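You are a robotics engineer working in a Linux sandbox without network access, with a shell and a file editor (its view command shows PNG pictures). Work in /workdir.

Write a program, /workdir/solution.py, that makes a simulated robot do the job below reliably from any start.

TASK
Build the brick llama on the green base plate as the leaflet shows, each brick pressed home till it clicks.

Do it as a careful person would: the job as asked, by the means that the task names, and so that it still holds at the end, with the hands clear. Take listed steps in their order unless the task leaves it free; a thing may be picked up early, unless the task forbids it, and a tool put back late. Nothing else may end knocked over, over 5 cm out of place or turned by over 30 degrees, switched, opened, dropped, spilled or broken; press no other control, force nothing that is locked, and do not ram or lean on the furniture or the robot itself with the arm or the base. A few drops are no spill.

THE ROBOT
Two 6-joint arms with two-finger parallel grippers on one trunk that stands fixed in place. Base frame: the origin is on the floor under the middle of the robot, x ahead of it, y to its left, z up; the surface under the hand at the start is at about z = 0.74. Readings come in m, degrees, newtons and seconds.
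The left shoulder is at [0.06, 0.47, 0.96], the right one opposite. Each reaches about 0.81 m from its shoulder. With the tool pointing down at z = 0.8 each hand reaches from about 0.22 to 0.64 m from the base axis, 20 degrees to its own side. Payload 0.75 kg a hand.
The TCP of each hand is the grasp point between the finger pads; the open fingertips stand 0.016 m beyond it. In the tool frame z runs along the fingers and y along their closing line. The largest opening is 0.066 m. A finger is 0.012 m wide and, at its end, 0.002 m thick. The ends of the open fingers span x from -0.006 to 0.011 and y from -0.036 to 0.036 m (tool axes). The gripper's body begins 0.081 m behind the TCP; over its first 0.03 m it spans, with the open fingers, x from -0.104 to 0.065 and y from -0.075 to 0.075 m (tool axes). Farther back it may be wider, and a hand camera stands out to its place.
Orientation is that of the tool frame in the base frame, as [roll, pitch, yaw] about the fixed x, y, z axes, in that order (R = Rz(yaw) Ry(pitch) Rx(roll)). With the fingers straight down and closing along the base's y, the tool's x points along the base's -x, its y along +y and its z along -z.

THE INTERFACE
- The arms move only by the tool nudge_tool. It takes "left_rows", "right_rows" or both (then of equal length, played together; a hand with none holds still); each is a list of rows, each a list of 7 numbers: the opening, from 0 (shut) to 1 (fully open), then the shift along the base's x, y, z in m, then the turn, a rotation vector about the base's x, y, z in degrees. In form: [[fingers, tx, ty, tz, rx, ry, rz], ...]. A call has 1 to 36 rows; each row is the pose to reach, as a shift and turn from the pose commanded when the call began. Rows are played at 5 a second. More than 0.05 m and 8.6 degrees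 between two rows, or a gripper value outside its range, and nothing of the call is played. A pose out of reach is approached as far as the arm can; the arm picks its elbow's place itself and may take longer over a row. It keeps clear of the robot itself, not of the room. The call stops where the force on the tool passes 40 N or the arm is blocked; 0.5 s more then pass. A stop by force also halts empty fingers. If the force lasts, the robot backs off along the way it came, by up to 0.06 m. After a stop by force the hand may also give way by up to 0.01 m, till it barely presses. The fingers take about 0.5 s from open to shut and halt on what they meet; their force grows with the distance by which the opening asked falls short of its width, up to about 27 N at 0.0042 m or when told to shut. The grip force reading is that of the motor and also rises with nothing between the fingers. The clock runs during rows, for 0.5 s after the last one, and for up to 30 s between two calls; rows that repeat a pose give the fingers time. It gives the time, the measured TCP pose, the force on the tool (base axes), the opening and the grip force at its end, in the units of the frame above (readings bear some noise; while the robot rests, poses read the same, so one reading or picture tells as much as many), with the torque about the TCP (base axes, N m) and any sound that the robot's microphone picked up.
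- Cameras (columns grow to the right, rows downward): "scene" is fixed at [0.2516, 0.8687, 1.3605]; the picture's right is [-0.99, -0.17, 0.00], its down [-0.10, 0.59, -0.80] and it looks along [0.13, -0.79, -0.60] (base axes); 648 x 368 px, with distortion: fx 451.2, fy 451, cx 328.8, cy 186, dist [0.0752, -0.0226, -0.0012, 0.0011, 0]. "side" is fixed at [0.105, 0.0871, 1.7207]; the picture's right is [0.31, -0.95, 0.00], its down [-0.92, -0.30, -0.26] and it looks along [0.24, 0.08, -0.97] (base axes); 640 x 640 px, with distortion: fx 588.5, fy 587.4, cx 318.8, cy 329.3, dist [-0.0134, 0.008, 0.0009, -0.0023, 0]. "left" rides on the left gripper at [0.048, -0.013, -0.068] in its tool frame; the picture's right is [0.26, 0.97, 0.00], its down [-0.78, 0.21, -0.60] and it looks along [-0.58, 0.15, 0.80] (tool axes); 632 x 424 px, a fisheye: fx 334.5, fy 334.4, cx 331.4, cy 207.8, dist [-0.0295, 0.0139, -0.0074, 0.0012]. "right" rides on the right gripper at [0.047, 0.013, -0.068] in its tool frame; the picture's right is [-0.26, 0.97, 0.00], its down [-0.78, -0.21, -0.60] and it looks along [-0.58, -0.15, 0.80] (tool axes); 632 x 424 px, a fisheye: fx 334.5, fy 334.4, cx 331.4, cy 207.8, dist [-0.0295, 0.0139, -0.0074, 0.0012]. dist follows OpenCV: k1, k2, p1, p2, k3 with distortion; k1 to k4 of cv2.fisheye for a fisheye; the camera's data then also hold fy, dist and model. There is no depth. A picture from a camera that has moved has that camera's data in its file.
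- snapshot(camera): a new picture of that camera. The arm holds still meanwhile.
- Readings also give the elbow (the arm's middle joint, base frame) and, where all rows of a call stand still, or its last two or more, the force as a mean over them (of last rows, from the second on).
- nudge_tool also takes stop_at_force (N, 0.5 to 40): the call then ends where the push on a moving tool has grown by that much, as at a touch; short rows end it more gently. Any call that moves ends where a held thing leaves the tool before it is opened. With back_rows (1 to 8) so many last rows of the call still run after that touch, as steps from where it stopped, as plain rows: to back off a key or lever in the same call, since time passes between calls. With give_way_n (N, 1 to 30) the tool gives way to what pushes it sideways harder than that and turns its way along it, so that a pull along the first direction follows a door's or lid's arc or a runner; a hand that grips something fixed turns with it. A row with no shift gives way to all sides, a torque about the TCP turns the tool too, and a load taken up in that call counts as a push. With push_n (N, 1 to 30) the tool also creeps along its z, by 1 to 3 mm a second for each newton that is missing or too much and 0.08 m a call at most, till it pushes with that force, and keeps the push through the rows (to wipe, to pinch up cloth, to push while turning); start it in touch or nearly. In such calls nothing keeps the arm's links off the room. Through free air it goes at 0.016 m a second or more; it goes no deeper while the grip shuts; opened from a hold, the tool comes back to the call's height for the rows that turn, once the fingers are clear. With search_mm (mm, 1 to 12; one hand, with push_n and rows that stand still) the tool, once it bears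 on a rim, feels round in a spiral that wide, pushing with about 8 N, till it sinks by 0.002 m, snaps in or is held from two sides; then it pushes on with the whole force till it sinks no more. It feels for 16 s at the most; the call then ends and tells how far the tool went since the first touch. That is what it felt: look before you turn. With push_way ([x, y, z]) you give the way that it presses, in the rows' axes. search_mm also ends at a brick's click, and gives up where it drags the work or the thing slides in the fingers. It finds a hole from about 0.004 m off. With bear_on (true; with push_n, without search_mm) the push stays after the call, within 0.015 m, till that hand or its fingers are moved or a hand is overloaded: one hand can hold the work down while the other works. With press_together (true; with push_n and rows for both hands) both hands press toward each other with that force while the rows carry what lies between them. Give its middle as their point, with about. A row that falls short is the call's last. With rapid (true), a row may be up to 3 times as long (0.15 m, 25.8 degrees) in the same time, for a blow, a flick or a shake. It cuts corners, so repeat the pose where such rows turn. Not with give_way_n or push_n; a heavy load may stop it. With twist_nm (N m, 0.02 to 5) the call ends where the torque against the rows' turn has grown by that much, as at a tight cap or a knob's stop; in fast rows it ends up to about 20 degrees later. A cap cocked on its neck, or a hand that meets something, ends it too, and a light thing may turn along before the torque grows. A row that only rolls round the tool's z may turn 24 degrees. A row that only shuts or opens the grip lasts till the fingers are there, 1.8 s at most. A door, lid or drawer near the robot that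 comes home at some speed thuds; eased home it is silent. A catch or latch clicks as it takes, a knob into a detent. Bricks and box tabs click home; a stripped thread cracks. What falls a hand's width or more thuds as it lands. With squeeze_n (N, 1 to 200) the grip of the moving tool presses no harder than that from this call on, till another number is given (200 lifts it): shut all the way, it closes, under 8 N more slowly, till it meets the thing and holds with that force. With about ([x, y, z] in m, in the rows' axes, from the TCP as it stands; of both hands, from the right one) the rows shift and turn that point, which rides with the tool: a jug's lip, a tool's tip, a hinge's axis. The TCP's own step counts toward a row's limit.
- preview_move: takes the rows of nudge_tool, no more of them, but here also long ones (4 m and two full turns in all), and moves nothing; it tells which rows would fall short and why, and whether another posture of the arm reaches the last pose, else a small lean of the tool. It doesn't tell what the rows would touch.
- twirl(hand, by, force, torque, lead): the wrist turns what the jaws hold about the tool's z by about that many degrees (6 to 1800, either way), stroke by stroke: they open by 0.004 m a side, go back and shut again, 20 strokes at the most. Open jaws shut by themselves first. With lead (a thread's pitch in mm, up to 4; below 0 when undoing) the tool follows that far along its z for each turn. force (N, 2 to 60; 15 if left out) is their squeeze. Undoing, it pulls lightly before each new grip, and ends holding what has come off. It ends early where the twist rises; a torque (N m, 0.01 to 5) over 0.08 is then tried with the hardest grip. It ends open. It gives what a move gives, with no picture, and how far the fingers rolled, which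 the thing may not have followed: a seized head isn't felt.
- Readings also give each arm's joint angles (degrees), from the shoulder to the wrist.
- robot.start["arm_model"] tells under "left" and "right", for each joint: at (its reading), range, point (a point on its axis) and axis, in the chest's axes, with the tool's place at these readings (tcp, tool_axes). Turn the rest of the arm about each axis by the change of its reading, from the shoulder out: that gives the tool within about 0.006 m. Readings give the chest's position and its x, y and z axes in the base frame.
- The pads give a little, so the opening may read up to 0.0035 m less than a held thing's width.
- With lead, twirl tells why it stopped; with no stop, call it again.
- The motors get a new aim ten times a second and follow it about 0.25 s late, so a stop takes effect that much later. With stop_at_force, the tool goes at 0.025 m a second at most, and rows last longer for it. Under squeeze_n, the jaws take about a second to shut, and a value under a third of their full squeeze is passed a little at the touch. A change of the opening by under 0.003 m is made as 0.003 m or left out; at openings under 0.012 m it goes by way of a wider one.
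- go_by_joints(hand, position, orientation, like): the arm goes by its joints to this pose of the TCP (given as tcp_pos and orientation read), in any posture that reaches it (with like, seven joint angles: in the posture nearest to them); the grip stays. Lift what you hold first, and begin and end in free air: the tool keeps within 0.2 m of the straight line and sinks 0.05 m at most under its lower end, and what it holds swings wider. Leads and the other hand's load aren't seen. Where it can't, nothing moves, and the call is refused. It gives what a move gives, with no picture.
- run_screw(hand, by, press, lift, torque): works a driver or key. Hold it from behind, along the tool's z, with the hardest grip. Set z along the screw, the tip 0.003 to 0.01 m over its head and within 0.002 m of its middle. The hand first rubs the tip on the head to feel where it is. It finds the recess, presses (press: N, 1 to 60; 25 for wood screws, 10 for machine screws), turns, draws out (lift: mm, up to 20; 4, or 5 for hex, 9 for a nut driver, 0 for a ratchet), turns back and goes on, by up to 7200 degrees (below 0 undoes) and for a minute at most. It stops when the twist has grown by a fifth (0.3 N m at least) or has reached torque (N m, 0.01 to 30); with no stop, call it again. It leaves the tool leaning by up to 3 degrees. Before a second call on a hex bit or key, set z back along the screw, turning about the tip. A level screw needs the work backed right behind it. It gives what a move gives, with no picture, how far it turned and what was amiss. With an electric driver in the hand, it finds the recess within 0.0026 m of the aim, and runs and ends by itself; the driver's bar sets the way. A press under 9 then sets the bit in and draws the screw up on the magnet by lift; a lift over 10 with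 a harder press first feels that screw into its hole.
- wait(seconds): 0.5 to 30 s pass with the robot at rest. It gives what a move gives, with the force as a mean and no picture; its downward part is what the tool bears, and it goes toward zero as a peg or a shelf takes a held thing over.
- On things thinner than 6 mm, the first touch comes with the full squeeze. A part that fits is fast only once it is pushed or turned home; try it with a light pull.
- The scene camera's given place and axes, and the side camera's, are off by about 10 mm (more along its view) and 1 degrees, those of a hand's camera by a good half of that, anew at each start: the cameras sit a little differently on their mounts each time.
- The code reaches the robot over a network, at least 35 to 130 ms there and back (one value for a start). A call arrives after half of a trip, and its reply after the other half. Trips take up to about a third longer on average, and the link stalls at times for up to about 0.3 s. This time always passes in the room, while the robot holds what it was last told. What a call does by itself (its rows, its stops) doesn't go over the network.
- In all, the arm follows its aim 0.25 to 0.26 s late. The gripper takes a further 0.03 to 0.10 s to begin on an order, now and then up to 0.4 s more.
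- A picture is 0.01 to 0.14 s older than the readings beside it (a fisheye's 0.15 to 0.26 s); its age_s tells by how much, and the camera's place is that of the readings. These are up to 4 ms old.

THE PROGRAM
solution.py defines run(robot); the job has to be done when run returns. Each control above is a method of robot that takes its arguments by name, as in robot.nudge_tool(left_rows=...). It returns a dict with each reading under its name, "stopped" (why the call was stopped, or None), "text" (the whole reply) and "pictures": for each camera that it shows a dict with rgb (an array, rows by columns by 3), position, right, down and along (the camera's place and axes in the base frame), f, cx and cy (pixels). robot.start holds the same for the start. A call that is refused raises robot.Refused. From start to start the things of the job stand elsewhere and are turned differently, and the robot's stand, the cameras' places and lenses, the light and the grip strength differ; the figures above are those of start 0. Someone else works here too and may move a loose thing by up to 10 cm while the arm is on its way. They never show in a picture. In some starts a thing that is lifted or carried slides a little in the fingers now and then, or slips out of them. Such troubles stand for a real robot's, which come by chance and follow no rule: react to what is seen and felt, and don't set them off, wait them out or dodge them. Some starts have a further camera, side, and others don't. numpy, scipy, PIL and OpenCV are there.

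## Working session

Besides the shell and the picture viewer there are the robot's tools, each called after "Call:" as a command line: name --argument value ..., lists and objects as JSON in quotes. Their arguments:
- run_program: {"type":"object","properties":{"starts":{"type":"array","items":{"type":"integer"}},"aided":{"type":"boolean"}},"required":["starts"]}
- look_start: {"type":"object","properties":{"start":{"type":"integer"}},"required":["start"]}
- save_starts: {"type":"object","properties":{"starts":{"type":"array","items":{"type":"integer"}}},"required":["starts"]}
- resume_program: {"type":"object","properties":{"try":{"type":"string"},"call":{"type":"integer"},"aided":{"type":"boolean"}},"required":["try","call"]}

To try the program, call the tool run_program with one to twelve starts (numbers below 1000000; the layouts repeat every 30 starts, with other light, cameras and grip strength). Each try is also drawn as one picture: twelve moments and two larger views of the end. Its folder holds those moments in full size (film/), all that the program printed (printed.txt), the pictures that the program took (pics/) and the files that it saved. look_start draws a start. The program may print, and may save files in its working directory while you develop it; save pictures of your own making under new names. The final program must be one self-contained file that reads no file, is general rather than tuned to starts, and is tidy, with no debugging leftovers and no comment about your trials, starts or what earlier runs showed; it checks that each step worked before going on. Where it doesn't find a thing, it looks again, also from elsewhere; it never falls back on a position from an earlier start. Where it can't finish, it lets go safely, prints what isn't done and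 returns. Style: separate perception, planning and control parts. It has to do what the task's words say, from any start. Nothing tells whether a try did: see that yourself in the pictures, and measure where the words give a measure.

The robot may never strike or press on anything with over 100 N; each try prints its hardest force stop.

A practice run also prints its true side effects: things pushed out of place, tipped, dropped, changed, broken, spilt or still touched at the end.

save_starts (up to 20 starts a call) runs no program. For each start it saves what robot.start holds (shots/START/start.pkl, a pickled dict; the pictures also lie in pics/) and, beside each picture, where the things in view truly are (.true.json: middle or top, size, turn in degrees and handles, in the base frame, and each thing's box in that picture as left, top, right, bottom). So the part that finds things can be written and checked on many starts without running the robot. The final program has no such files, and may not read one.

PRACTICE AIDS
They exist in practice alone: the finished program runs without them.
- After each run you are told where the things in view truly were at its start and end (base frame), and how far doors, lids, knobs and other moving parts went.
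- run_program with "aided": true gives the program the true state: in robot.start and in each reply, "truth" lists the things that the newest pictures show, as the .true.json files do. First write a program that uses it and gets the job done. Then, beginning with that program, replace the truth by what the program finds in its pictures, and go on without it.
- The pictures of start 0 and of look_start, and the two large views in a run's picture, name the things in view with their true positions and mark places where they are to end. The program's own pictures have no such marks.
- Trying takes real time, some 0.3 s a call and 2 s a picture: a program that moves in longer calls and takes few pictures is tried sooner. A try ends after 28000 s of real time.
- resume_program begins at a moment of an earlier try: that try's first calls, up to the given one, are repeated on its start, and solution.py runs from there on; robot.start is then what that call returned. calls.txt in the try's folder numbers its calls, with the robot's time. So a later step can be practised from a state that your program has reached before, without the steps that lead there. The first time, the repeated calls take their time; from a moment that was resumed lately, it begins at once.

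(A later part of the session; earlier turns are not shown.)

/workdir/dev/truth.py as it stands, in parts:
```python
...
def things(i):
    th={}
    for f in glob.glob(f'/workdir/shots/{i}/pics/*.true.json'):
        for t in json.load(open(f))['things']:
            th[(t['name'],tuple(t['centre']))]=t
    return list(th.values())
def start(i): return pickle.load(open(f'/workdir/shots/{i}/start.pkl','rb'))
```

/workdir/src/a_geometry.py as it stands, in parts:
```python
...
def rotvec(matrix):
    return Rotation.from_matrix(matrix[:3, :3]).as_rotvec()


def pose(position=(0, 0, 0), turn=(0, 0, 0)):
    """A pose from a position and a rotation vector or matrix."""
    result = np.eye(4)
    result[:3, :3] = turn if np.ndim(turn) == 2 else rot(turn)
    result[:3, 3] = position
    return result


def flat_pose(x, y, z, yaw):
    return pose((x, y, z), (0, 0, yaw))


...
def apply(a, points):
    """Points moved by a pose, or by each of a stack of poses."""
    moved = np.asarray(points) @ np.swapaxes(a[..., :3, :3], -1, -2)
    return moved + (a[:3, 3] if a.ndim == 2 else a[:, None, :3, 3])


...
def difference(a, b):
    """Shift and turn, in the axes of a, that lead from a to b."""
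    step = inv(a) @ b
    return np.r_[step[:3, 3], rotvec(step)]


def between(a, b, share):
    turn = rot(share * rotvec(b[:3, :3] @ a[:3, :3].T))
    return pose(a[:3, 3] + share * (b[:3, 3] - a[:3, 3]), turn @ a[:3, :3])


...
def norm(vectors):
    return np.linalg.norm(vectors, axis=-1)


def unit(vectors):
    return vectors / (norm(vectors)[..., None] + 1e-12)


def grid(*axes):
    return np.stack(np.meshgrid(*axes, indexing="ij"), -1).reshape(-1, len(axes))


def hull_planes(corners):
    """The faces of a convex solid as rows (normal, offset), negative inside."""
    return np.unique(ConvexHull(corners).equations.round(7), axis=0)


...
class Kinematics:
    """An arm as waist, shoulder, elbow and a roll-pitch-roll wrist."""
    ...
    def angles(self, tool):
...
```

```bash
cd /workdir; cat dev/base.py; cat dev/vis.py; cat dev/truth.py
```

```text
import numpy as np, cv2, json, time
from scipy.spatial.transform import Rotation
UP=np.array([0,0,1.0])
def rot(v): return cv2.Rodrigues(np.asarray(v,float))[0]
def rotvec(R): return Rotation.from_matrix(R).as_rotvec()
def pose(R=None,p=(0,0,0)):
    T=np.eye(4)
    if R is not None: T[:3,:3]=R
    T[:3,3]=p
    return T
def inv(T): return pose(T[:3,:3].T,-T[:3,:3].T@T[:3,3])
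def apply(T,P): return np.asarray(P)@T[:3,:3].T+T[:3,3]
def rz(a): return rot([0,0,a])
def tool_axes(heading,lean=0.0):
    """fingers down, leaning toward heading (camera behind)"""
    return rz(heading)@rot([0,-lean,0])@np.diag([-1.,1,-1])
class Kin:
    def __init__(s,start,side):
        m=start['arm_model'][side];keep=[i for i,r in enumerate(m['range']) if r[1]>r[0]];s.keep=keep
        C=pose(np.array(start['chest axes']).T,start['chest position'])
        s.at=np.radians(m['at'])[keep];s.lim=np.radians(m['range'])[keep]
        s.pt=apply(C,m['point'])[keep];ax=(np.array(m['axis'])@C[:3,:3].T)[keep];s.ax=ax/np.linalg.norm(ax,axis=1)[:,None]
        s.T0=C@pose(Rotation.from_matrix(np.array(m['tool_axes']).T).as_matrix(),m['tcp'])
        s.sh=s.pt[1];s.L=np.linalg.norm(s.pt[2]-s.pt[1])+np.linalg.norm(s.pt[4]-s.pt[2]);s.hand=np.linalg.norm(s.T0[:3,3]-s.pt[4])
    def fk(s,q):
        T=np.eye(4);A=[];P=[]
        for a,p,d in zip(s.ax,s.pt,q-s.at):
            A.append(T[:3,:3]@a);P.append(apply(T,p));R=rot(a*d);T=T@pose(R,p-R@p)
        T=T@s.T0;A=np.array(A);P=np.array(P)
        return T,np.r_[np.cross(A,T[:3,3]-P).T,A.T]
    def ik(s,T,q):
        q=np.array(q,float)
        for _ in range(40):
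            F,J=s.fk(q);e=np.r_[T[:3,3]-F[:3,3],rotvec(T[:3,:3]@F[:3,:3].T)]
            if np.abs(e).max()<1e-6: break
            d=np.linalg.solve(J.T@J+1e-6*np.eye(6),J.T@e);q+=d*min(1,0.4/np.abs(d).max())
        return q
    def stretch(s,T): return np.linalg.norm(T[:3,3]-s.hand*T[:3,2]-s.sh)
class Cam:
    def __init__(s,d):
        s.f=np.array([d['f'],d['fy']]);s.c=np.array([d['cx'],d['cy']]);s.k=np.array(d['dist']);s.model=d['model']
        s.T=pose(Rotation.from_matrix(np.array([d['right'],d['down'],d['along']]).T).as_matrix(),d['position']);s.rgb=d.get('rgb')
    def project(s,P):
        P=np.asarray(P,float)
        if s.model=='fisheye':
            r=np.hypot(P[...,0],P[...,1])+1e-12;t=np.arctan2(r,P[...,2]);t2=t*t;k=s.k
            return P[...,:2]*(t*(1+t2*(k[0]+t2*(k[1]+t2*(k[2]+t2*k[3]))))/r)[...,None]*s.f+s.c
        K=np.array([[s.f[0],0,s.c[0]],[0,s.f[1],s.c[1]],[0,0,1]])
        return cv2.projectPoints(P.reshape(-1,3),np.zeros(3),np.zeros(3),K,s.k)[0].reshape(P.shape[:-1]+(2,))
    def rays(s,uv):
        uv=np.asarray(uv,float)
        if s.model=='fisheye':
            m=(uv-s.c)/s.f;d=np.linalg.norm(m,axis=-1)+1e-12;t=d.copy();k=s.k
            for _ in range(8):
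                t2=t*t;t=d/(1+t2*(k[0]+t2*(k[1]+t2*(k[2]+t2*k[3]))))
            return np.concatenate([m*(np.sin(t)/d)[...,None],np.cos(t)[...,None]],-1)
        K=np.array([[s.f[0],0,s.c[0]],[0,s.f[1],s.c[1]],[0,0,1]])
        m=cv2.undistortPoints(uv.reshape(-1,1,2),K,s.k).reshape(uv.shape);m=np.concatenate([m,np.ones(m.shape[:-1]+(1,))],-1)
        return m/np.linalg.norm(m,axis=-1,keepdims=True)
    def on_plane(s,uv,z,T=None):
        T=s.T if T is None else T;d=s.rays(uv)@T[:3,:3].T
        return T[:3,3]+d*((z-T[2,3])/d[...,2])[...,None]
def loadpic(path):
    d=json.load(open(path+'.json'));d['rgb']=cv2.imread(path+'.png')[...,::-1].copy();return d
LOG=[]
class Arm:
    def __init__(s,robot,side):
        s.r=robot;s.side=side;s.kin=Kin(robot.start,side);s.read(robot.start);s.cmd=s.T.copy();s.g=1.0;s.verbose=True
    def read(s,rep):
        s.rep=rep;s.T=pose(Rotation.from_euler('xyz',rep[s.side+'_orientation'],degrees=True).as_matrix(),rep[s.side+'_tcp_pos'])
        s.q=s.kin.ik(s.T,np.radians(rep[s.side+'_joint angles'])[s.kin.keep]);s.F=np.r_[rep[s.side+'_ft_force'],rep[s.side+'_wrist_torque']];s.gap=rep[s.side+'_finger_gap']
    def play(s,poses,**kw):
        rows=[[s.g,*(T[:3,3]-s.cmd[:3,3]),*np.degrees(rotvec(T[:3,:3]@s.cmd[:3,:3].T))] for T in poses]
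        rep=s.r.nudge_tool(**{s.side+'_rows':rows},**kw);s.read(rep);s.cmd=poses[-1].copy()
        if rep['stopped']: s.cmd=s.T.copy()
        LOG.append(dict(kind='move',side=s.side,cmd=s.cmd.copy(),T=s.T.copy(),q=s.q.copy(),F=s.F.copy(),gap=s.gap,text=rep['text'],kw=kw))
        extra=[l for l in rep['text'].split('\n') if not l.startswith(('clock','left_','right_','chest','left joints','right joints'))]
        if s.verbose: print(s.side[0],np.round(s.T[:3,3],4),'err',np.round((s.T-s.cmd)[:3,3]*1e3,1),np.degrees(rotvec(s.T[:3,:3]@s.cmd[:3,:3].T)).round(1),'F',s.F,s.gap,rep['clock'],extra or '')
        return rep
    def go(s,T,g=None,step=0.03,ang=7,hold=0,**kw):
        if g is not None: s.g=g
        assert s.kin.stretch(T)<s.kin.L-0.002,('reach',s.kin.stretch(T))
        d=T[:3,3]-s.cmd[:3,3];rv=rotvec(T[:3,:3]@s.cmd[:3,:3].T)
        n=max(1,int(np.ceil(max(np.linalg.norm(d)/step,np.degrees(np.linalg.norm(rv))/ang))))
        P=[pose(rot(rv*k/n)@s.cmd[:3,:3],s.cmd[:3,3]+d*k/n) for k in range(1,n+1)]
        return s.play(P+[P[-1]]*hold,**kw)
    def snap(s,tag='',camera=None):
        rep=s.r.snapshot(camera=camera or s.side);d=rep['pictures'][camera or s.side]
        LOG.append(dict(kind='pic',side=s.side,camera=camera or s.side,tag=tag,cmd=s.cmd.copy(),T=s.T.copy(),q=s.q.copy(),F=s.F.copy(),gap=s.gap,pic=d,truth=rep.get('truth')))
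        return d
from base import *
from scipy.spatial import ConvexHull
PITCH=0.016
G=dict(H=0.0192,HP=0.0064,SH=0.0044,RO=0.0047,RI=0.0028,GAP=0.0001,LIP=0.004)
EDGE,HOLE,RIM,FOOT=range(4)
def ring(c,r,n):
    a=np.arange(n)*2*np.pi/n;o=np.c_[np.cos(a),np.sin(a),0*a]
    return c+r*o,np.c_[-o[:,1],o[:,0],0*a],o
class Shape:
    def __init__(s,nx,ny,form='box',g=G):
        h=g['HP'] if form=='plate' else g['H'];a,b=nx*PITCH/2-g['GAP'],ny*PITCH/2-g['GAP'];s.h=h;s.form=form
        s.studs=np.array([[(i-(nx-1)/2)*PITCH,(j-(ny-1)/2)*PITCH,h] for i in range(1 if form=='slope' else nx) for j in range(ny)])
        E=[]
        if form=='round':
            for z in(0,h): E.append((*ring([0,0,z],a,36),EDGE))
            V=np.r_[E[0][0],E[1][0]]
        else:
            prof=[(-a,0),(a,0)]+([(a,g['LIP']),(0,h)] if form=='slope' else [(a,h)])+[(-a,h)]
            V=np.array([[x,y,z] for y in(-b,b) for x,z in prof]);n=len(prof)
            for i in range(n):
                for p,q in((i,(i+1)%n),(n+i,n+(i+1)%n),(i,n+i)):
                    d=V[q]-V[p];L=np.linalg.norm(d);m=max(1,int(L/0.0025));t=(np.arange(m)+0.5)/m
                    E.append((V[p]+t[:,None]*d,np.tile(d/L,(m,1)),np.zeros((m,3)),EDGE))
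        for c in s.studs:
            top=c+[0,0,g['SH']]
            E+=[(*ring(top,g['RI'],10),HOLE),(*ring(top,g['RO'],12),RIM),(*ring(c,g['RO'],12),FOOT)]
        s.V=V;s.planes=np.unique(ConvexHull(V).equations.round(7),axis=0)
        s.P,s.D,s.O=(np.concatenate([e[k] for e in E]) for k in range(3));s.K=np.concatenate([np.full(len(e[0]),e[3]) for e in E])
def hidden(P,eye,planes,shrink=0.0003):
    d0=P@planes[:,:3].T+planes[:,3]+shrink;d1=planes[:,:3]@eye+planes[:,3]+shrink
    with np.errstate(divide='ignore',invalid='ignore'): t=d0/(d0-d1)
    lo=np.where(d0>0,np.where(d1<0,t,2),0).max(1);hi=np.where((d0<=0)&(d1>0),t,1).min(1)
    return lo<hi
class Model:
    def __init__(s,parts):
        s.parts=parts
        s.P=np.concatenate([apply(T,p.P) for p,T in parts]);s.D=np.concatenate([p.D@T[:3,:3].T for p,T in parts]);s.O=np.concatenate([p.O@T[:3,:3].T for p,T in parts]);s.K=np.concatenate([p.K for p,T in parts])
        s.part=np.concatenate([np.full(len(p.P),i) for i,(p,T) in enumerate(parts)])
        s.solids=[p.planes@inv(T) for p,T in parts]
    def visible(s,T,blockers=()):
        eye=inv(T)[:3,3];v=eye-s.P;v/=np.linalg.norm(v,axis=1)[:,None]
        ok=(s.K!=FOOT)|((s.O*v).sum(1)>0.25)
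        for pl in s.solids+[b@T for b in blockers]:
            i=np.flatnonzero(ok);ok[i]=~hidden(s.P[i],eye,pl)
        return np.flatnonzero(ok)
def sample(img,uv):
    sh=uv.shape[:-1];m=uv.reshape(-1,2).astype(np.float32);n=len(m);w=1024;m=np.r_[m,np.zeros((-n%w,2),np.float32)].reshape(-1,w,2)
    o=cv2.remap(img,m,None,cv2.INTER_LINEAR,borderMode=cv2.BORDER_CONSTANT)
    return o.reshape(-1,*img.shape[2:])[:n].reshape(sh+img.shape[2:])
class Pic(Cam):
    def __init__(s,d,mask=None):
        super().__init__(d);s.img=cv2.GaussianBlur(s.rgb.astype(np.float32),(0,0),0.7);s.log=np.log(s.img+20)
        h,w=s.rgb.shape[:2];m=np.zeros((h,w),np.uint8);m[3:-3,3:-3]=1
        if mask is not None: m&=mask
        s.ok=m.astype(np.float32)
def normals(pic,X,D):
    uv=pic.project(X);t=pic.project(X+1e-4*D)-uv;l=np.linalg.norm(t,axis=-1,keepdims=True)+1e-9;t=t/l
    return uv,np.stack([-t[...,1],t[...,0]],-1),t
def match(pic,model,T,idx,reach):
    X=apply(T,model.P[idx]);uv,n,t=normals(pic,X,model.D[idx]@T[:3,:3].T)
    keep=(sample(pic.ok,uv)>0.99)&(X[:,2]>0.005);idx,X,uv,n,t=idx[keep],X[keep],uv[keep],n[keep],t[keep]
    out=pic.project(X+1e-4*model.O[idx]@T[:3,:3].T)-uv;n=n*np.where((out*n).sum(1)<0,-1,1)[:,None]
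    s=np.arange(-reach-1,reach+1.01,0.5);base=uv[:,None]+s[None,:,None]*n[:,None]
    prof=sum(sample(pic.img,base+k*t[:,None]) for k in(-1,0,1))/3;prof=prof/(prof.mean((1,2),keepdims=True)+20)
    g=prof[:,2:]-prof[:,:-2];s=s[1:-1];lum=g.mean(2);K=model.K[idx][:,None]
    r=np.where(K==HOLE,lum,np.where(K==RIM,-lum,np.sqrt((g*g).mean(2))))
    peak=(r[:,1:-1]>=r[:,:-2])&(r[:,1:-1]>r[:,2:])
    j=np.argmax(np.where(peak,r[:,1:-1],0)*np.exp(-0.5*(s[1:-1]/(0.7*reach))**2),1)+1;i=np.arange(len(j))
    a,b,c=r[i,j-1],r[i,j],r[i,j+1];off=s[j]+0.25*(a-c)/np.minimum(a-2*b+c,-1e-6)
    w=np.where(peak[i,j-1],np.clip(b,0,None),0);w=w*w/(w*w+0.04**2)
    return idx,uv,n,np.clip(off,-reach,reach),w
def fit(pic,model,T,reaches=(8,6,4,3,2,2),sigma=(0.01,)*3+(0.1,)*3,blockers=(),weights=(1,1,0.6,0.3)):
    T0=T;W0=1/np.square(sigma)
    for reach in reaches:
        idx,uv,n,off,w=match(pic,model,T,model.visible(T,blockers),reach)
        if len(idx)<10: return T,None
        P=model.P[idx];w=w*np.array(weights)[model.K[idx]];goal=(uv*n).sum(1)+off
        for it in range(3):
            X=apply(T,P);u=pic.project(X);e=goal-(u*n).sum(1)
            Jx=np.stack([((pic.project(X+1e-5*T[:3,k])-u)*n).sum(1)*1e5 for k in range(3)],1);J=np.c_[Jx,np.cross(P,Jx)]
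            ww=w/(1+(e/(0.25*reach*(2,1.3,1)[it]))**2)**2/(0.5*reach)**2
            D=inv(T)@T0;x0=np.r_[D[:3,3],rotvec(D[:3,:3])]
            H=J.T@(J*ww[:,None])+np.diag(W0);x=np.linalg.solve(H,J.T@(ww*e)+W0*x0);T=T@pose(rot(x[3:]),x[:3])
    return T,dict(idx=idx,e=e,w=w,uv=uv,n=n,off=off,H=H,q=(w*(np.abs(e)<1)).sum()/np.array(weights)[model.K[idx]].sum())
def draw(pic,model,T,img=None,blockers=(),k=2):
    img=cv2.resize((255*(pic.rgb[...,::-1]/255)**0.7).astype(np.uint8),None,fx=k,fy=k,interpolation=cv2.INTER_CUBIC) if img is None else img
    idx=model.visible(T,blockers);X=apply(T,model.P[idx])
    for u,K,x in zip(pic.project(X),model.K[idx],X):
        if x[2]>0: cv2.circle(img,tuple(((u+0.5)*k*16-8).astype(int).tolist()),12,[(0,0,255),(0,255,255),(255,0,255),(255,255,0)][K],-1,cv2.LINE_AA,4)
    return img
def tpose(t):
    return pose(rz(np.radians(t['yaw'])),[*t['centre'][:2],t['foot_top_z'][0]])
import json,glob,pickle,numpy as np
def things(i):
    th={}
    for f in glob.glob(f'/workdir/shots/{i}/pics/*.true.json'):
        for t in json.load(open(f))['things']:
            th[(t['name'],tuple(t['centre']))]=t
    return list(th.values())
def start(i): return pickle.load(open(f'/workdir/shots/{i}/start.pkl','rb'))
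```

View /workdir/start0/pics/000_side.png

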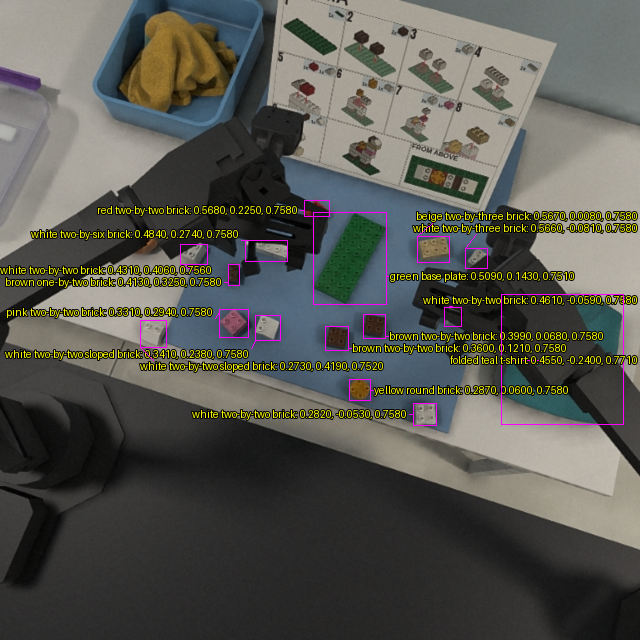

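View /workdir/start0/pics/000_left.png

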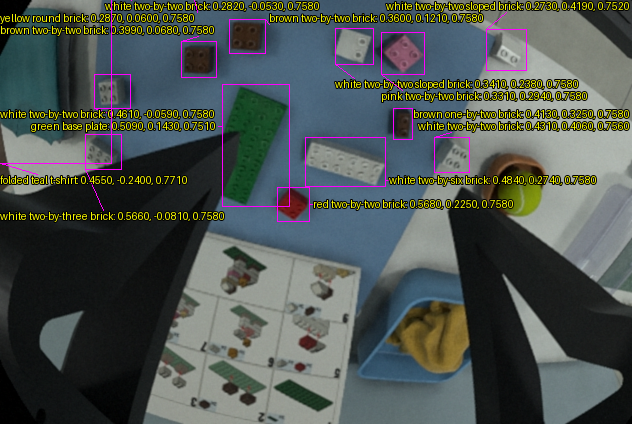

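```bash
cd /workdir; cat dev/fing2.py dev/cal2.py; python3 -c "
import sys; sys.path.insert(0,'dev')
from truth import *
for t in things(0): print(t['name'],t['centre'],t['size'],t['yaw'],t.get('tilt'),t.get('foot_top_z'))
s=start(0); print(s.keys()); print(s['text'][:1500])
"
```

```text
import sys,pickle; sys.path.insert(0,'/workdir/dev')
from vis import *; from truth import *
from scipy.optimize import least_squares
np.set_printoptions(suppress=True,linewidth=200,precision=2)
class FM:
    def __init__(s,v,gap):
        A,B,C,A2,D=v;E=[]
        for sg in(-1,1):
            for p,q,o,n in[(A,B,(0,-1,0),4),(B,C,(-1,-1,0),14),(A2,D,(1,1,1),14)]:
                if sg*0: continue
                t=np.linspace(0.12,0.88,n)[:,None];f=np.array([1,sg,1]);P=(p+t*(q-p)+[0,gap/2,0])*f;d=(q-p)*f
                E.append((P,np.tile(d/np.linalg.norm(d),(n,1)),np.tile(np.array(o)*f,(n,1))))
        s.P,s.D,s.O=(np.concatenate([e[k] for e in E]) for k in range(3));s.K=np.full(len(s.P),HOLE)
    def visible(s,T,b=()): return np.arange(len(s.P))
def V(x): return np.array([[x[0],x[1],16],[x[2],x[3],16],[x[4],x[5],-20],[x[6],x[7],16],[x[8],x[9],-20]])*1e-3
def tp(s,side): return pose(Rotation.from_euler('xyz',s[side+'_orientation'],degrees=True).as_matrix(),s[side+'_tcp_pos'])
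data=[]
for i in range(30):
    s=start(i)
    for side in('left','right'):
        p=Pic(s['pictures'][side]);data.append([p,inv(p.T)@tp(s,side),s[side+'_finger_gap'],len(data)])
print('given mounts',np.array([inv(d[1])[:3,3]*[1,1 if k%2 else -1,1] for k,d in enumerate(data)]).mean(0)*1e3,np.array([inv(d[1])[:3,3]*[1,1 if k%2 else -1,1] for k,d in enumerate(data)]).std(0)*1e3)
log=[e for e in pickle.load(open('runs/005_start0/log.pkl','rb')) if e['kind']=='pic' and e['tag']=='own']
data+=[[Pic(e['pic']),data[0][1],e['gap'],0] for e in log[:2]]
x=np.array([10,-.7,1,-1,-13,3.3,10,1,14.5,18.5]);sh=np.tile([0,0.003,-0.005,0,0,0.],(60,1))
for k in range(60):
    p,T,g,_=data[k];M=FM(V(x),g);best=(0,)
    for dx in(-6,-3,0,3,6):
        for dy in(-4,0,4):
            T1,I=fit(p,M,T@pose(None,np.array([dx,dy,-5])*1e-3),(12,8,5,3),sigma=(0.005,)*3+(0.008,)*3)
            if I and I['q']>best[0]: best=(I['q'],T1)
    D=inv(T)@best[1];sh[k]=np.r_[D[:3,3],rotvec(D[:3,:3])]
for it in range(4):
    obs=[]
    for p,T,g,k in data:
        M=FM(V(x),g);idx,uv,n,off,w=match(p,M,T@pose(rot(sh[k,3:]),sh[k,:3]),M.visible(T),4 if it else 6);obs.append((idx,n,(uv*n).sum(1)+off,np.sqrt(w)))
    def r1(x,s,j):
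        p,T,g,k=data[j];idx,n,goal,w=obs[j];return w*((p.project(apply(T@pose(rot(s[3:]),s[:3]),FM(V(x),g).P[idx]))*n).sum(1)-goal)
    for rep in range(2):
        x=least_squares(lambda x:np.concatenate([r1(x,sh[d[3]],j)*(5 if d[3]==0 else 1) for j,d in enumerate(data)]),x,loss='soft_l1',f_scale=0.5).x
        m=np.median(sh[:,:3],0)
        for k in range(60): sh[k]=least_squares(lambda s:np.r_[np.concatenate([r1(x,s,j) for j,d in enumerate(data) if d[3]==k]),(s[:3]-m)/0.004,s[3:]/0.008],sh[k],loss='soft_l1',f_scale=0.5,x_scale=0.003).x
    print(x,'shift mean',sh[::2,:3].mean(0)*1e3,sh[1::2,:3].mean(0)*1e3,'sd',sh[:,:3].std(0)*1e3,'rot',np.degrees(sh[:,3:].mean(0)),np.degrees(sh[:,3:].std(0)),'res',np.median(np.abs(np.concatenate([r1(x,sh[d[3]],j) for j,d in enumerate(data)]))))
print(sh[:12,:3]*1e3)
ims=[draw(data[j][0],FM(V(x),data[j][2]),data[j][1]@pose(rot(sh[data[j][3],3:]),sh[data[j][3],:3]))[200:700,150:1100] for j in(0,61,5,47)]
cv2.imwrite('v/a.png',np.vstack([np.hstack(ims[:2]),np.hstack(ims[2:])]))
import sys,pickle; sys.path.insert(0,'/workdir/dev')
from vis import *; from truth import *
from scipy.optimize import least_squares
np.set_printoptions(suppress=True,linewidth=200,precision=2)
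D=[d for d in pickle.load(open('dev/cal.pkl','rb')) if d['e']['side']=='left' and d['q']>0.55][:28];k=Kin(start(0),'left')
TP=pose(rz(np.radians(171)),[0.509,0.143,0.746])
def res(x,use):
    x=x*use;r=[]
    for d in D:
        e=d['e'];q=e['q'];F,J=k.fk(q);mount=inv(e['T'])@Cam(e['pic']).T
        dq=x[:6]+np.r_[0,x[18]*J[2,1],x[19]*J[2,2],x[20]*J[2,3],x[20]*J[2,4],0]
        Tc=k.fk(q+dq)[0]@inv(F)@e['T']@mount@pose(rot(x[9:12]),x[6:9])
        P=pose(rot(x[15:18]),x[12:15]);E=inv(Tc@d['T'])@TP@P
        r+=[*(E[:3,3]*1e3),*(np.degrees(rotvec(E[:3,:3]))*3)]
    return np.r_[r,x*3]
for name,use in [('joints+plate xy yaw',[1]*6+[0]*6+[1,1,0,0,0,1]+[0]*3),('+mount',[1]*12+[1,1,0,0,0,1]+[0]*3),('+z',[1]*12+[1,1,1,0,0,1]+[0]*3),('+sag',[1]*12+[1,1,1,0,0,1]+[1]*3),('all',[1]*21)]:
    s=least_squares(res,np.zeros(21),args=(np.array(use),));r=s.fun[:-21].reshape(-1,6);x=s.x
    print(name,'rms mm',r[:,:3].std(0),'deg',r[:,3:].std(0)/3,'\n  dq',np.degrees(x[:6]),'mount',x[6:9]*1e3,np.degrees(x[9:12]),'plate',x[12:15]*1e3,np.degrees(x[15:18]),'sag',np.degrees(x[18:]))
# dimensions
def cost(g,items):
    t=0
    for pic,mk,T in items:
        M=Model([(mk(g),np.eye(4))]);T,I=fit(pic,M,T,(3,2,2));t+=(I['w']*np.exp(-I['e']**2/0.5)).sum()/len(I['e'])
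    return t/len(items)
items=[(Pic(d['e']['pic']),lambda g:Shape(10,4,'plate',g),d['T']) for d in D if d['q']>0.76][:8]
for key,vals in [('SH',[3.4,3.8,4.2,4.6,5]),('RO',[4.3,4.5,4.7,4.9,5.1]),('RI',[2.6,2.8,3,3.2,3.4]),('HP',[5.6,6,6.4,6.8,7.2]),('GAP',[-.2,0,.1,.2,.4])]:
    print(key,[(v,round(cost({**G,key:v*1e-3},items),3)) for v in vals])
green base plate [0.509, 0.143, 0.751] [0.16, 0.064, 0.011] 171.0 0 [0.746, 0.757]
brown two-by-two brick [0.399, 0.068, 0.758] [0.032, 0.032, 0.023] -172.0 0 [0.746, 0.769]
brown two-by-two brick [0.36, 0.121, 0.758] [0.032, 0.032, 0.023] 7.0 0 [0.746, 0.769]
white two-by-two brick [0.282, -0.053, 0.758] [0.032, 0.032, 0.023] 20.0 0 [0.746, 0.769]
white two-by-two brick [0.461, -0.059, 0.758] [0.032, 0.032, 0.023] -169.0 0 [0.746, 0.769]
white two-by-six brick [0.484, 0.274, 0.758] [0.096, 0.032, 0.023] 88.0 0 [0.746, 0.769]
white two-by-two sloped brick [0.341, 0.238, 0.758] [0.032, 0.032, 0.023] -89.0 0 [0.746, 0.769]
red two-by-two brick [0.568, 0.225, 0.758] [0.032, 0.032, 0.023] -22.0 0 [0.746, 0.769]
white two-by-three brick [0.566, -0.081, 0.758] [0.048, 0.032, 0.023] 69.0 0 [0.746, 0.769]
yellow round brick [0.287, 0.06, 0.758] [0.032, 0.032, 0.023] -114.0 0 [0.746, 0.769]
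pink two-by-two brick [0.331, 0.294, 0.758] [0.032, 0.032, 0.023] 152.0 0 [0.746, 0.769]
white two-by-two brick [0.431, 0.406, 0.756] [0.032, 0.032, 0.023] 171.0 16 [0.74, 0.773]
beige two-by-three brick [0.567, 0.008, 0.758] [0.048, 0.032, 0.023] 119.0 0 [0.746, 0.769]
white two-by-two sloped brick [0.273, 0.419, 0.752] [0.032, 0.032, 0.023] 176.0 0 [0.74, 0.763]
brown one-by-two brick [0.413, 0.325, 0.758] [0.032, 0.016, 0.023] -163.0 0 [0.746, 0.769]
folded teal t-shirt [0.455, -0.24, 0.771] [0.189, 0.229, 0.021] -89.0 0 [0.761, 0.782]
dict_keys(['stopped', 'text', 'clock', 'left_tcp_pos', 'left_orientation', 'left_ft_force', 'left_wrist_torque', 'left_finger_gap', 'left_grasp_force', 'left_joint angles', 'left_elbow', 'right_tcp_pos', 'right_orientation', 'right_ft_force', 'right_wrist_torque', 'right_finger_gap', 'right_grasp_force', 'right_joint angles', 'right_elbow', 'chest position', 'chest axes', 'pictures', 'arm_model'])
clock: 0.0
left_tcp_pos: [0.3522, 0.2258, 1.0686]
left_orientation: [179.7, -0.3, 179.9]
left_ft_force: [-0.8, 0.6, 0.4]
left_wrist_torque: [0.0, -0.03, 0.02]
left_finger_gap: 0.0659
left_grasp_force: 0.2
left_joint angles: [39.9, 4.5, 0.0, 82.9, 0.0, 93.1, 39.8]
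left_elbow: [0.1229, 0.417, 1.2541]
right_tcp_pos: [0.3516, -0.0405, 1.0125]
right_orientation: [-179.3, -0.5, -179.9]
right_ft_force: [0.4, 0.6, -1.0]
right_wrist_torque: [0.0, 0.01, 0.0]
right_finger_gap: 0.0659
right_grasp_force: 0.0
right_joint angles: [55.8, 36.4, 0.0, 44.9, 0.1, 99.7, 55.7]
right_elbow: [0.1869, -0.2829, 1.1662]
chest position: [-0.0, 0.0001, 0.9598]
chest axes: [[1.0, 0.0, 0.0], [0.0, 1.0, 0.0], [0.0, 0.0, 1.0]]
```

```bash
cd /workdir; cat > src/b_kit.py <<'EOF'


# =============================================================================
# The kit: shapes of the bricks, the leaflet's llama and the robot's hand
# =============================================================================

PITCH = 16 * MM
BRICK_HEIGHT = 19.2 * MM
PLATE_HEIGHT = 6.4 * MM
STUD_HEIGHT = 4.4 * MM
STUD_RADIUS = 4.7 * MM
HOLE_RADIUS = 2.75 * MM
SLOPE_LIP = 4 * MM
TABLE_Z = 0.740
BOARD_Z = 0.746

EDGE, HOLE, RIM, FOOT = range(4)


@dataclass(eq=False)
class Outline:
    """Points on the edges of a thing, and the convex solids that may hide them."""

    points: np.ndarray
    tangents: np.ndarray
    outward: np.ndarray
    kinds: np.ndarray
    owners: np.ndarray
    solids: list = field(default_factory=list)

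    @classmethod
    def of(cls, points, tangents, outward, kind):
        spread = [np.broadcast_to(v, points.shape) for v in (tangents, outward)]
        return cls(points, *spread, np.full(len(points), kind), np.zeros(len(points), int))

    @classmethod
    def line(cls, a, b, kind=EDGE, outward=(0, 0, 0), spacing=2.5 * MM):
        count = max(1, int(norm(b - a) / spacing))
        share = (np.arange(count)[:, None] + 0.5) / count
        return cls.of(a + share * (b - a), unit(b - a), outward, kind)

    @classmethod
    def ring(cls, centre, radius, count, kind):
        angle = np.arange(count) * 2 * np.pi / count
        out = np.c_[np.cos(angle), np.sin(angle), 0 * angle]
        return cls.of(centre + radius * out, np.cross(UP, out), out, kind)

    @classmethod
    def joined(cls, pieces):
        columns = zip(*[(p.points, p.tangents, p.outward, p.kinds, p.owners + i) for i, p in enumerate(pieces)])
        return cls(*map(np.concatenate, columns), [s for p in pieces for s in p.solids])

    def moved(self, by):
        turn = by[:3, :3].T
        return Outline(apply(by, self.points), self.tangents @ turn, self.outward @ turn, self.kinds,
                       self.owners, [s @ inv(by) for s in self.solids])

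    def only(self, which):
        return Outline(self.points[which], self.tangents[which], self.outward[which], self.kinds[which],
                       self.owners[which], self.solids)


class Shape:
    """A brick with its origin under its middle and x along its length; a slope falls toward +x."""

    def __init__(self, length, width, form="box"):
        self.form = form
        self.height = PLATE_HEIGHT if form == "plate" else BRICK_HEIGHT
        self.half = np.array([length, width]) * PITCH / 2 - 0.15 * MM
        self.turns = 1 if form == "slope" else 4 if length == width else 2
        cells = grid(np.arange(length) - (length - 1) / 2, np.arange(width) - (width - 1) / 2) * PITCH
        cells = cells[cells[:, 0] < 0] if form == "slope" else cells
        self.studs = np.c_[cells, np.full(len(cells), self.height)]
        self.corners, pieces = self.cylinder() if form == "round" else self.prism()
        for stud in self.studs:
            top = stud + STUD_HEIGHT * UP
            pieces += [Outline.ring(top, HOLE_RADIUS, 10, HOLE), Outline.ring(top, STUD_RADIUS, 12, RIM),
                       Outline.ring(stud, STUD_RADIUS, 12, FOOT)]
        self.planes = hull_planes(self.corners)
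        self.outline = Outline.joined(pieces)
        self.outline.owners[:] = 0
        self.outline.solids = [self.planes]

    def cylinder(self):
        rings = [Outline.ring(z * UP, self.half[0], 36, EDGE) for z in (0, self.height)]
        return np.concatenate([ring.points[::2] for ring in rings]), rings

    def prism(self):
        (a, b), h = self.half, self.height
        front = [(a, SLOPE_LIP), (0, h)] if self.form == "slope" else [(a, h)]
        profile = [(-a, 0), (a, 0), *front, (-a, h)]
        corners = np.array([[x, y, z] for y in (-b, b) for x, z in profile])
        n = len(profile)
        pairs = [pair for i in range(n) for pair in ((i, (i + 1) % n), (n + i, n + (i + 1) % n), (i, n + i))]
        return corners, [Outline.line(corners[i], corners[j]) for i, j in pairs]

    def alike(self):
        """The turns after which the brick looks the same."""
        return [flat_pose(0, 0, 0, 2 * np.pi * k / self.turns) for k in range(self.turns)]


SHAPES = {"2x2": Shape(2, 2), "2x3": Shape(3, 2), "2x6": Shape(6, 2), "1x2": Shape(2, 1),
          "slope": Shape(2, 2, "slope"), "round": Shape(2, 2, "round"), "plate": Shape(10, 4, "plate")}


@dataclass(frozen=True)
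class Kind:
    colour: str
    form: str

    @property
    def shape(self):
        return SHAPES[self.form]

    def __str__(self):
        return f"{self.colour} {self.form}"


@dataclass(frozen=True)
class Step:
    """A brick of the llama: its middle in studs from the plate's tail end, its layer and its turn."""

    kind: Kind
    middle: float
    layer: int
    degrees: int = 0

    @property
    def place(self):
        return flat_pose((self.middle - 5) * PITCH, 0, PLATE_HEIGHT + self.layer * BRICK_HEIGHT, self.degrees * DEG)


PLATE = Kind("green", "plate")
LLAMA = [
    Step(Kind("brown", "2x2"), 2, 0), Step(Kind("brown", "2x2"), 6, 0),
    Step(Kind("white", "2x2"), 2, 1), Step(Kind("white", "2x2"), 6, 1),
    Step(Kind("white", "2x6"), 4, 2),
    Step(Kind("red", "2x2"), 4, 3), Step(Kind("white", "slope"), 2, 3, 180),
    Step(Kind("white", "2x3"), 6.5, 3), Step(Kind("yellow", "round"), 4, 4),
    Step(Kind("pink", "2x2"), 7, 4), Step(Kind("white", "2x2"), 7, 5),
    Step(Kind("beige", "2x3"), 7.5, 6),
    Step(Kind("white", "slope"), 8, 7), Step(Kind("brown", "1x2"), 6.5, 7, 90),
]


def model_outline(steps):
    """The plate with the bricks of these steps on it."""
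    return Outline.joined([PLATE.shape.outline] + [s.kind.shape.outline.moved(s.place) for s in steps])


# A finger in the tool frame, in mm, with y counted outward from its gripping face.
FINGER_EDGES = [((10.0, -0.25, 12.7), (0.4, -0.2, 12.7), (0, -1, 0)),
                ((0.4, -0.2, 12.7), (-12.2, 3.2, -23.3), (-1, -1, 0)),
                ((10.0, 1.2, 12.7), (17.1, 16.6, -23.3), (1, 1, 1))]
FINGER_SECTIONS = [(14, (-1, 11), (-0.5, 2.5)), (-23, (-13, 18), (1.5, 18)), (-75, (-34, 36), (0, 44))]
FULL_GAP = 66 * MM


def at_finger(points_mm, gap, sign):
    return (np.asarray(points_mm, float) * MM + [0, gap / 2, 0]) * [1, sign, 1]


def finger_outline(gap):
    lines = [Outline.line(*at_finger([a, b], gap, sign), HOLE, np.multiply(out, [1, sign, 1]), 2 * MM)
             for sign in (-1, 1) for a, b, out in FINGER_EDGES]
    return Outline.joined(lines)


def finger_solids(gap):
    sections = [grid(xs, ys, [z]) for z, xs, ys in FINGER_SECTIONS]
    return [hull_planes(at_finger(np.r_[a, b], gap, sign))
            for sign in (-1, 1) for a, b in zip(sections, sections[1:])]
EOF
cat > src/c_fit.py <<'EOF'


# =============================================================================
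# Perception
# =============================================================================

def sample(image, pixels):
    """The image's values at fractional pixels; zero outside it."""
    flat = pixels.reshape(-1, 2).astype(np.float32)
    padded = np.r_[flat, np.zeros((1024 - len(flat) % 1024, 2), np.float32)].reshape(-1, 1024, 2)
    values = cv2.remap(image, padded, None, cv2.INTER_LINEAR, borderMode=cv2.BORDER_CONSTANT)
    return values.reshape(-1, *image.shape[2:])[:len(flat)].reshape(pixels.shape[:-1] + image.shape[2:])


def hidden(points, eye, planes, margin=-0.3 * MM):
    """Which points a convex solid, grown by the margin, hides from the eye."""
    here = points @ planes[:, :3].T + planes[:, 3] - margin
    there = planes[:, :3] @ eye + planes[:, 3] - margin
    with np.errstate(divide="ignore", invalid="ignore"):
        crossing = here / (here - there)
    enters = np.where(here > 0, np.where(there < 0, crossing, 2), 0).max(1)
    leaves = np.where((here <= 0) & (there > 0), crossing, 1).min(1)
    return enters < leaves


def camera_pose(data):
    return pose(data["position"], rotvec(np.array([data["right"], data["down"], data["along"]]).T))


class Picture:
    """A picture of a hand's fisheye camera, taken from a pose, with the solids that are in the way."""

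    def __init__(self, data, eye, blockers=()):
        self.focal = np.array([data["f"], data["fy"]])
        self.centre = np.array([data["cx"], data["cy"]])
        self.distortion = np.r_[np.array(data["dist"])[::-1], 1]
        self.image = cv2.GaussianBlur(np.asarray(data["rgb"], np.float32), (0, 0), 0.7)
        self.size = np.array(self.image.shape[1::-1])
        self.eye = eye
        self.blockers = list(blockers)

    def project(self, points):
        local = (points - self.eye[:3, 3]) @ self.eye[:3, :3]
        radius = np.hypot(local[..., 0], local[..., 1]) + 1e-12
        angle = np.minimum(np.arctan2(radius, local[..., 2]), 1.4)
        scale = angle * np.polyval(self.distortion, angle * angle) / radius
        return local[..., :2] * scale[..., None] * self.focal + self.centre

    def rays(self, pixels):
        offset = (pixels - self.centre) / self.focal
        angle = bent = norm(offset) + 1e-12
        for _ in range(8):
            angle = bent / np.polyval(self.distortion, angle * angle)
        local = np.concatenate([offset * (np.sin(angle) / bent)[..., None], np.cos(angle)[..., None]], -1)
        return local @ self.eye[:3, :3].T

    def on_plane(self, pixels, z):
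        rays = self.rays(pixels)
        return self.eye[:3, 3] + rays * ((z - self.eye[2, 3]) / np.minimum(rays[..., 2], -1e-3))[..., None]

    def shows(self, points, margin=1 * MM):
        """Which points are in the frame and not behind a blocker."""
        pixels = self.project(points)
        clear = ((pixels > 4) & (pixels < self.size - 5)).all(-1)
        for planes in self.blockers:
            clear[clear] = ~hidden(points[clear], self.eye[:3, 3], planes, margin)
        return clear

    def visible(self, outline, place):
        """The part of an outline that can be seen when its thing is at that place."""
        eye = apply(inv(place), self.eye[:3, 3])
        facing = (outline.outward * unit(eye - outline.points)).sum(1) > 0.25
        clear = (outline.kinds != FOOT) | facing
        for planes in outline.solids:
            clear[clear] = ~hidden(outline.points[clear], eye, planes)
        clear[clear] = self.shows(apply(place, outline.points[clear]))
        return outline.only(clear)

    def across(self, outline, place):
        """The pixels of an outline and the directions across its edges there, pointing outward."""
        pixels = self.project(apply(place, outline.points))
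        along = unit(self.project(apply(place, outline.points + 1e-4 * outline.tangents)) - pixels)
        out = self.project(apply(place, outline.points + 1e-4 * outline.outward)) - pixels
        normals = along[..., ::-1] * [-1, 1]
        return pixels, normals * np.where((out * normals).sum(-1) < 0, -1, 1)[..., None]

    def find_edges(self, pixels, normals, kinds, reach):
        """How far along each normal the picture's nearest strong edge lies, and its clearness from 0 to 1."""
        steps = np.arange(-reach - 1, reach + 1.01, 0.5)
        line = pixels[:, None] + steps[None, :, None] * normals[:, None]
        aside = (normals[:, ::-1] * [-1, 1])[:, None]
        profile = sum(sample(self.image, line + k * aside) for k in (-1, 0, 1)) / 3
        profile /= profile.mean((1, 2), keepdims=True) + 20
        strength = edge_strength(profile[:, 2:] - profile[:, :-2], kinds[:, None])
        steps = steps[2:-2]
        before, here, after = strength[:, :-2], strength[:, 1:-1], strength[:, 2:]
        peaks = np.where((here >= before) & (here > after), np.maximum(here, 0), 0)
        best = np.arange(len(pixels)), np.argmax(peaks * np.exp(-(steps / reach) ** 2), 1)
        curve = np.minimum(before[best] - 2 * here[best] + after[best], -1e-6)
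        offsets = steps[best[1]] + np.clip(0.25 * (before[best] - after[best]) / curve, -0.5, 0.5)
        return offsets, clearness(peaks[best])


def edge_strength(change, kinds):
    """A hole is darker than what is around it and a stud's rim is brighter; other edges may be either."""
    brighter = change.mean(-1)
    return np.where(kinds == HOLE, brighter, np.where(kinds == RIM, -brighter, np.sqrt((change ** 2).mean(-1))))


def clearness(strength):
    strength = np.maximum(strength, 0)
    return strength ** 2 / (strength ** 2 + 0.04 ** 2)


EDGE_TRUST = np.array([1.0, 1.0, 0.6, 0.3])


@dataclass
class Fit:
    """Where an outline fits, how sure that is, and how well each of its visible points agrees."""

    place: np.ndarray
    information: np.ndarray
    seen: Outline
    agreement: np.ndarray

    def quality(self, which=slice(None)):
        trust = EDGE_TRUST[self.seen.kinds[which]]
        return float(trust @ self.agreement[which] / (trust.sum() + 3))


def spread(shift, height, tilt, turn):
    """The information matrix of a guess that is off by about these mm and degrees."""
    return np.diag(np.r_[np.array([shift, shift, height]) * MM, np.array([tilt, tilt, turn]) * DEG] ** -2.0)


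def fit_outline(views, guess, prior, reaches=(6, 4, 3, 2, 2)):
    """Moves a guessed pose till the outline lies on the edges of the pictures; views are (picture, outline)."""
    place = guess
    for reach in reaches:
        found = []
        for picture, outline in views:
            seen = picture.visible(outline, place)
            pixels, normals = picture.across(seen, place)
            offsets, clear = picture.find_edges(pixels, normals, seen.kinds, reach)
            found.append((picture, seen, normals, (pixels * normals).sum(1) + offsets, clear))
        for width in (0.5, 0.33, 0.25):
            information, pull, agreement = prior.copy(), prior @ difference(place, guess), []
            for picture, seen, normals, goal, clear in found:
                points = apply(place, seen.points)
                at, *nudged = [(picture.project(points + 1e-5 * step) * normals).sum(1)
                               for step in (np.zeros(3), *place[:3, :3].T)]
                slope = (np.array(nudged) - at).T * 1e5
                slope = np.c_[slope, np.cross(seen.points, slope)]
                error = goal - at
                weight = clear * EDGE_TRUST[seen.kinds] / (1 + (error / (width * reach)) ** 2) ** 2 / (reach / 2) ** 2
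                information += slope.T @ (slope * weight[:, None])
                pull += slope.T @ (weight * error)
                agreement.append(clear * np.exp(-error ** 2))
            step = np.linalg.solve(information, pull)
            place = place @ pose(step[:3], step[3:])
    seen = found[0][1] if len(found) == 1 else Outline.joined([entry[1] for entry in found])
    return Fit(place, information, seen, np.concatenate(agreement))


def fit_mount(shots, nominal):
    """The camera's pose on the hand, from pictures of the dark fingers; shots are (picture data, gap)."""
    views = [(Picture(data, nominal), finger_outline(gap)) for data, gap in shots]
    steps = np.arange(-14, 14.1, 2) * MM
    shifts = grid(steps, steps, steps)
    places = np.tile(np.eye(4), (len(shifts), 1, 1))
    places[:, :3, 3] = shifts
    score = -(norm(shifts) / (60 * MM)) ** 2
    for picture, outline in views:
        pixels, normals = picture.across(outline.only(slice(None, None, 2)), places)
        light = np.log(picture.image.max(2) + 10)
        score += np.clip(sample(light, pixels + 6 * normals) - sample(light, pixels - 6 * normals), -0.5, 0.5).mean(1)
    fits = [fit_outline(views, places[i], spread(5, 5, 0.5, 0.5), (8, 5, 3, 2, 2)) for i in np.argsort(-score)[:6]]
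    best = max(fits, key=Fit.quality)
    return inv(best.place) @ nominal, best.quality()
EOF
cat > src/g_arm.py <<'EOF'


# =============================================================================
# Control
# =============================================================================

class Arm:
    """One arm with its camera. It moves to true poses in spite of its joints' friction and offsets."""

    SLOP = np.array([0.135, 1.1, 0.45, 0.15, 0.15, 0.15]) * DEG
    STILL = np.array([0.02, 0.03, 0.03, 0.08, 0.05, 0.1]) * DEG

    def __init__(self, robot, side):
        self.robot, self.side = robot, side
        self.kinematics = Kinematics(robot.start, side)
        self.read(robot.start)
        self.mount = inv(self.kinematics.tool(self.angles)) @ camera_pose(robot.start["pictures"][side])
        self.offsets = np.zeros(6)
        self.lag = np.zeros(6)
        self.opening = 1.0

    def read(self, reply):
        turn = Rotation.from_euler("xyz", reply[f"{self.side}_orientation"], degrees=True).as_matrix()
        self.angles = self.kinematics.angles(pose(reply[f"{self.side}_tcp_pos"], turn))
        self.force = np.array(reply[f"{self.side}_ft_force"])
        self.gap = reply[f"{self.side}_finger_gap"]
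        self.reply = reply

    @property
    def tool(self):
        return self.kinematics.tool(self.angles + self.offsets)

    def snapshot(self):
        return self.robot.snapshot(camera=self.side)["pictures"][self.side]

    def look(self):
        tool = self.tool
        return Picture(self.snapshot(), tool @ self.mount, [s @ inv(tool) for s in finger_solids(self.gap)])

    def play(self, aims, rest=0, **options):
        """Sends the motors' aims through these joint angles, then holds the last for some rows."""
        start = self.angles + self.lag
        before = previous = self.kinematics.tool(start)
        poses = []
        for a, b in zip([start, *aims], aims):
            goal = self.kinematics.tool(b)
            step = difference(previous, goal)
            count = int(max(norm(step[:3]) / 0.042, norm(step[3:]) / (7.5 * DEG))) + 1
            poses += [self.kinematics.tool(a + (b - a) * (k + 1) / count) for k in range(count)]
            previous = goal
        poses += poses[-1:] * rest
        for first in range(0, len(poses), 36):
            rows = [[self.opening, *(p - before)[:3, 3], *rotvec(p[:3, :3] @ before[:3, :3].T) / DEG]
                    for p in poses[first:first + 36]]
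            self.read(self.robot.nudge_tool(**{f"{self.side}_rows": rows}, **options))
            if self.reply["stopped"]:
                self.lag = np.zeros(6)
                return False
            before = poses[first:first + 36][-1]
        self.lag = aims[-1] - self.angles
        return True

    def follow(self, tools, **options):
        """Passes through tool poses, leading each joint by what its friction holds back."""
        aims, here = [], self.angles
        lag = self.lag = np.clip(self.lag, -self.SLOP, self.SLOP)
        for tool in tools:
            goal = self.kinematics.angles(tool) - self.offsets
            moves = abs(goal - here) > self.STILL
            lag = np.where(moves, self.SLOP * np.sign(goal - here), lag)
            here = np.where(moves, goal, here)
            aims.append(here + lag)
        return self.play(aims, **options)

    def line(self, goal, stride=0.03):
        here = self.tool
        step = difference(here, goal)
        count = int(max(norm(step[:3]) / stride, norm(step[3:]) / (7 * DEG))) + 1
        return [between(here, goal, (k + 1) / count) for k in range(count)]

    def settle(self, goal, within=0.5 * MM, tries=5):
        for _ in range(tries):
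            step = difference(self.tool, goal)
            if norm(step[:3]) < within and norm(step[3:]) < within / 0.06:
                return True
            if not self.follow(self.line(goal), rest=1):
                return False
        return False

    def grip(self, opening, rest=3, **options):
        self.opening = float(np.clip(opening, 0, 1))
        return self.play([self.angles + self.lag], rest=rest, **options)
EOF
cat > dev/build.sh <<'EOF'
#!/bin/bash
cd /workdir; cat src/*.py > dev/lib.py; python3 -m py_compile dev/lib.py
EOF
chmod +x dev/build.sh; dev/build.sh
cat > dev/dbg.py <<'EOF'
import sys,pickle; sys.path.insert(0,'/workdir/dev')
from lib import *
np.set_printoptions(suppress=True,linewidth=200,precision=2)
def canvas(pic,k=2,gamma=0.7):
    return cv2.resize((255*(np.clip(pic.image[...,::-1],0,255)/255)**gamma).astype(np.uint8),None,fx=k,fy=k,interpolation=cv2.INTER_CUBIC)
def draw(pic,outline,T,img=None,k=2,col=None,raw=False):
    img=canvas(pic,k) if img is None else img
    s=outline if raw else pic.visible(outline,T)
    for u,K in zip(pic.project(apply(T,s.points)),s.kinds):
        if abs(u).max()<5000: cv2.circle(img,tuple(((u+0.5)*k*16-8).astype(int).tolist()),12,col or [(0,0,255),(0,255,255),(255,0,255),(255,255,0)][K],-1,cv2.LINE_AA,4)
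    return img
def shade_blockers(pic,img,k=2):
    uv=grid(np.arange(0,pic.size[0],4.),np.arange(0,pic.size[1],4.));P=pic.eye[:3,3]+pic.rays(uv)*0.3
    for u in uv[~pic.shows(P)]: cv2.circle(img,(int(u[0]*k),int(u[1]*k)),1,(0,200,0),-1)
    return img
def tile(ims,cols,path='/workdir/v/a.png',scale=1):
    ims=list(ims);h=max(i.shape[0] for i in ims);w=max(i.shape[1] for i in ims)
    ims=[cv2.copyMakeBorder(i,0,h-i.shape[0],0,w-i.shape[1],cv2.BORDER_CONSTANT) for i in ims]
    ims+=[ims[0]*0]*(-len(ims)%cols);o=np.vstack([np.hstack(ims[i:i+cols]) for i in range(0,len(ims),cols)])
    cv2.imwrite(path,o if scale==1 else cv2.resize(o,None,fx=scale,fy=scale,interpolation=cv2.INTER_AREA))
def tpose(t): return flat_pose(*t['centre'][:2],t['foot_top_z'][0],np.radians(t['yaw']))
def fmt(d): return ' '.join('%6.2f'%v for v in np.r_[d[:3]*1e3,d[3:]/DEG])
def extra(rep): return [l for l in rep['text'].split('\n') if l and not l.startswith(('clock','left_','right_','chest','left joints','right joints'))]
EOF
cat > dev/t1.py <<'EOF'
from dbg import *; from truth import *; import time
ims=[];sh=[]
for i in range(30):
    s=start(i)
    for side in('left','right'):
        T=pose(s[side+'_tcp_pos'],Rotation.from_euler('xyz',s[side+'_orientation'],degrees=True).as_matrix());d=s['pictures'][side];nom=inv(T)@camera_pose(d)
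        t=time.time();m,q=fit_mount([(d,s[side+'_finger_gap'])],nom);D=m@inv(nom);sh.append(np.r_[D[:3,3],rotvec(D)])
        if i<3 or q<0.6: print(i,side,fmt(sh[-1]),round(q,2),time.time()-t)
        if i<2:
            p=Picture(d,m,finger_solids(s[side+'_finger_gap']));ims.append(shade_blockers(p,draw(p,finger_outline(s[side+'_finger_gap']),np.eye(4),raw=True)))
print(fmt(np.mean(sh,0)),fmt(np.std(sh,0)))
tile(ims,2,scale=0.6)
EOF
cd dev && python3 t1.py
```

```text
0 left   2.33  -4.47  -0.87   0.04   0.08  -0.14 0.79 0.08881998062133789
0 right   0.27  -2.02  -3.39   0.19  -0.54  -0.10 0.83 0.09313106536865234
1 left  -3.87   3.98   2.76  -0.04  -0.56  -0.38 0.83 0.08432626724243164
1 right   6.56   1.55   0.38  -0.05   0.11   0.23 0.76 0.07773041725158691
2 left  -1.14  -2.23  -4.22   0.18   0.18  -0.01 0.84 0.08058404922485352
2 right  -1.84  -0.98  -5.89   0.25  -0.07   0.37 0.77 0.07580804824829102
  0.50  -0.01  -2.75   0.01   0.12   0.02   4.69   3.35   5.07   0.20   0.29   0.36
```

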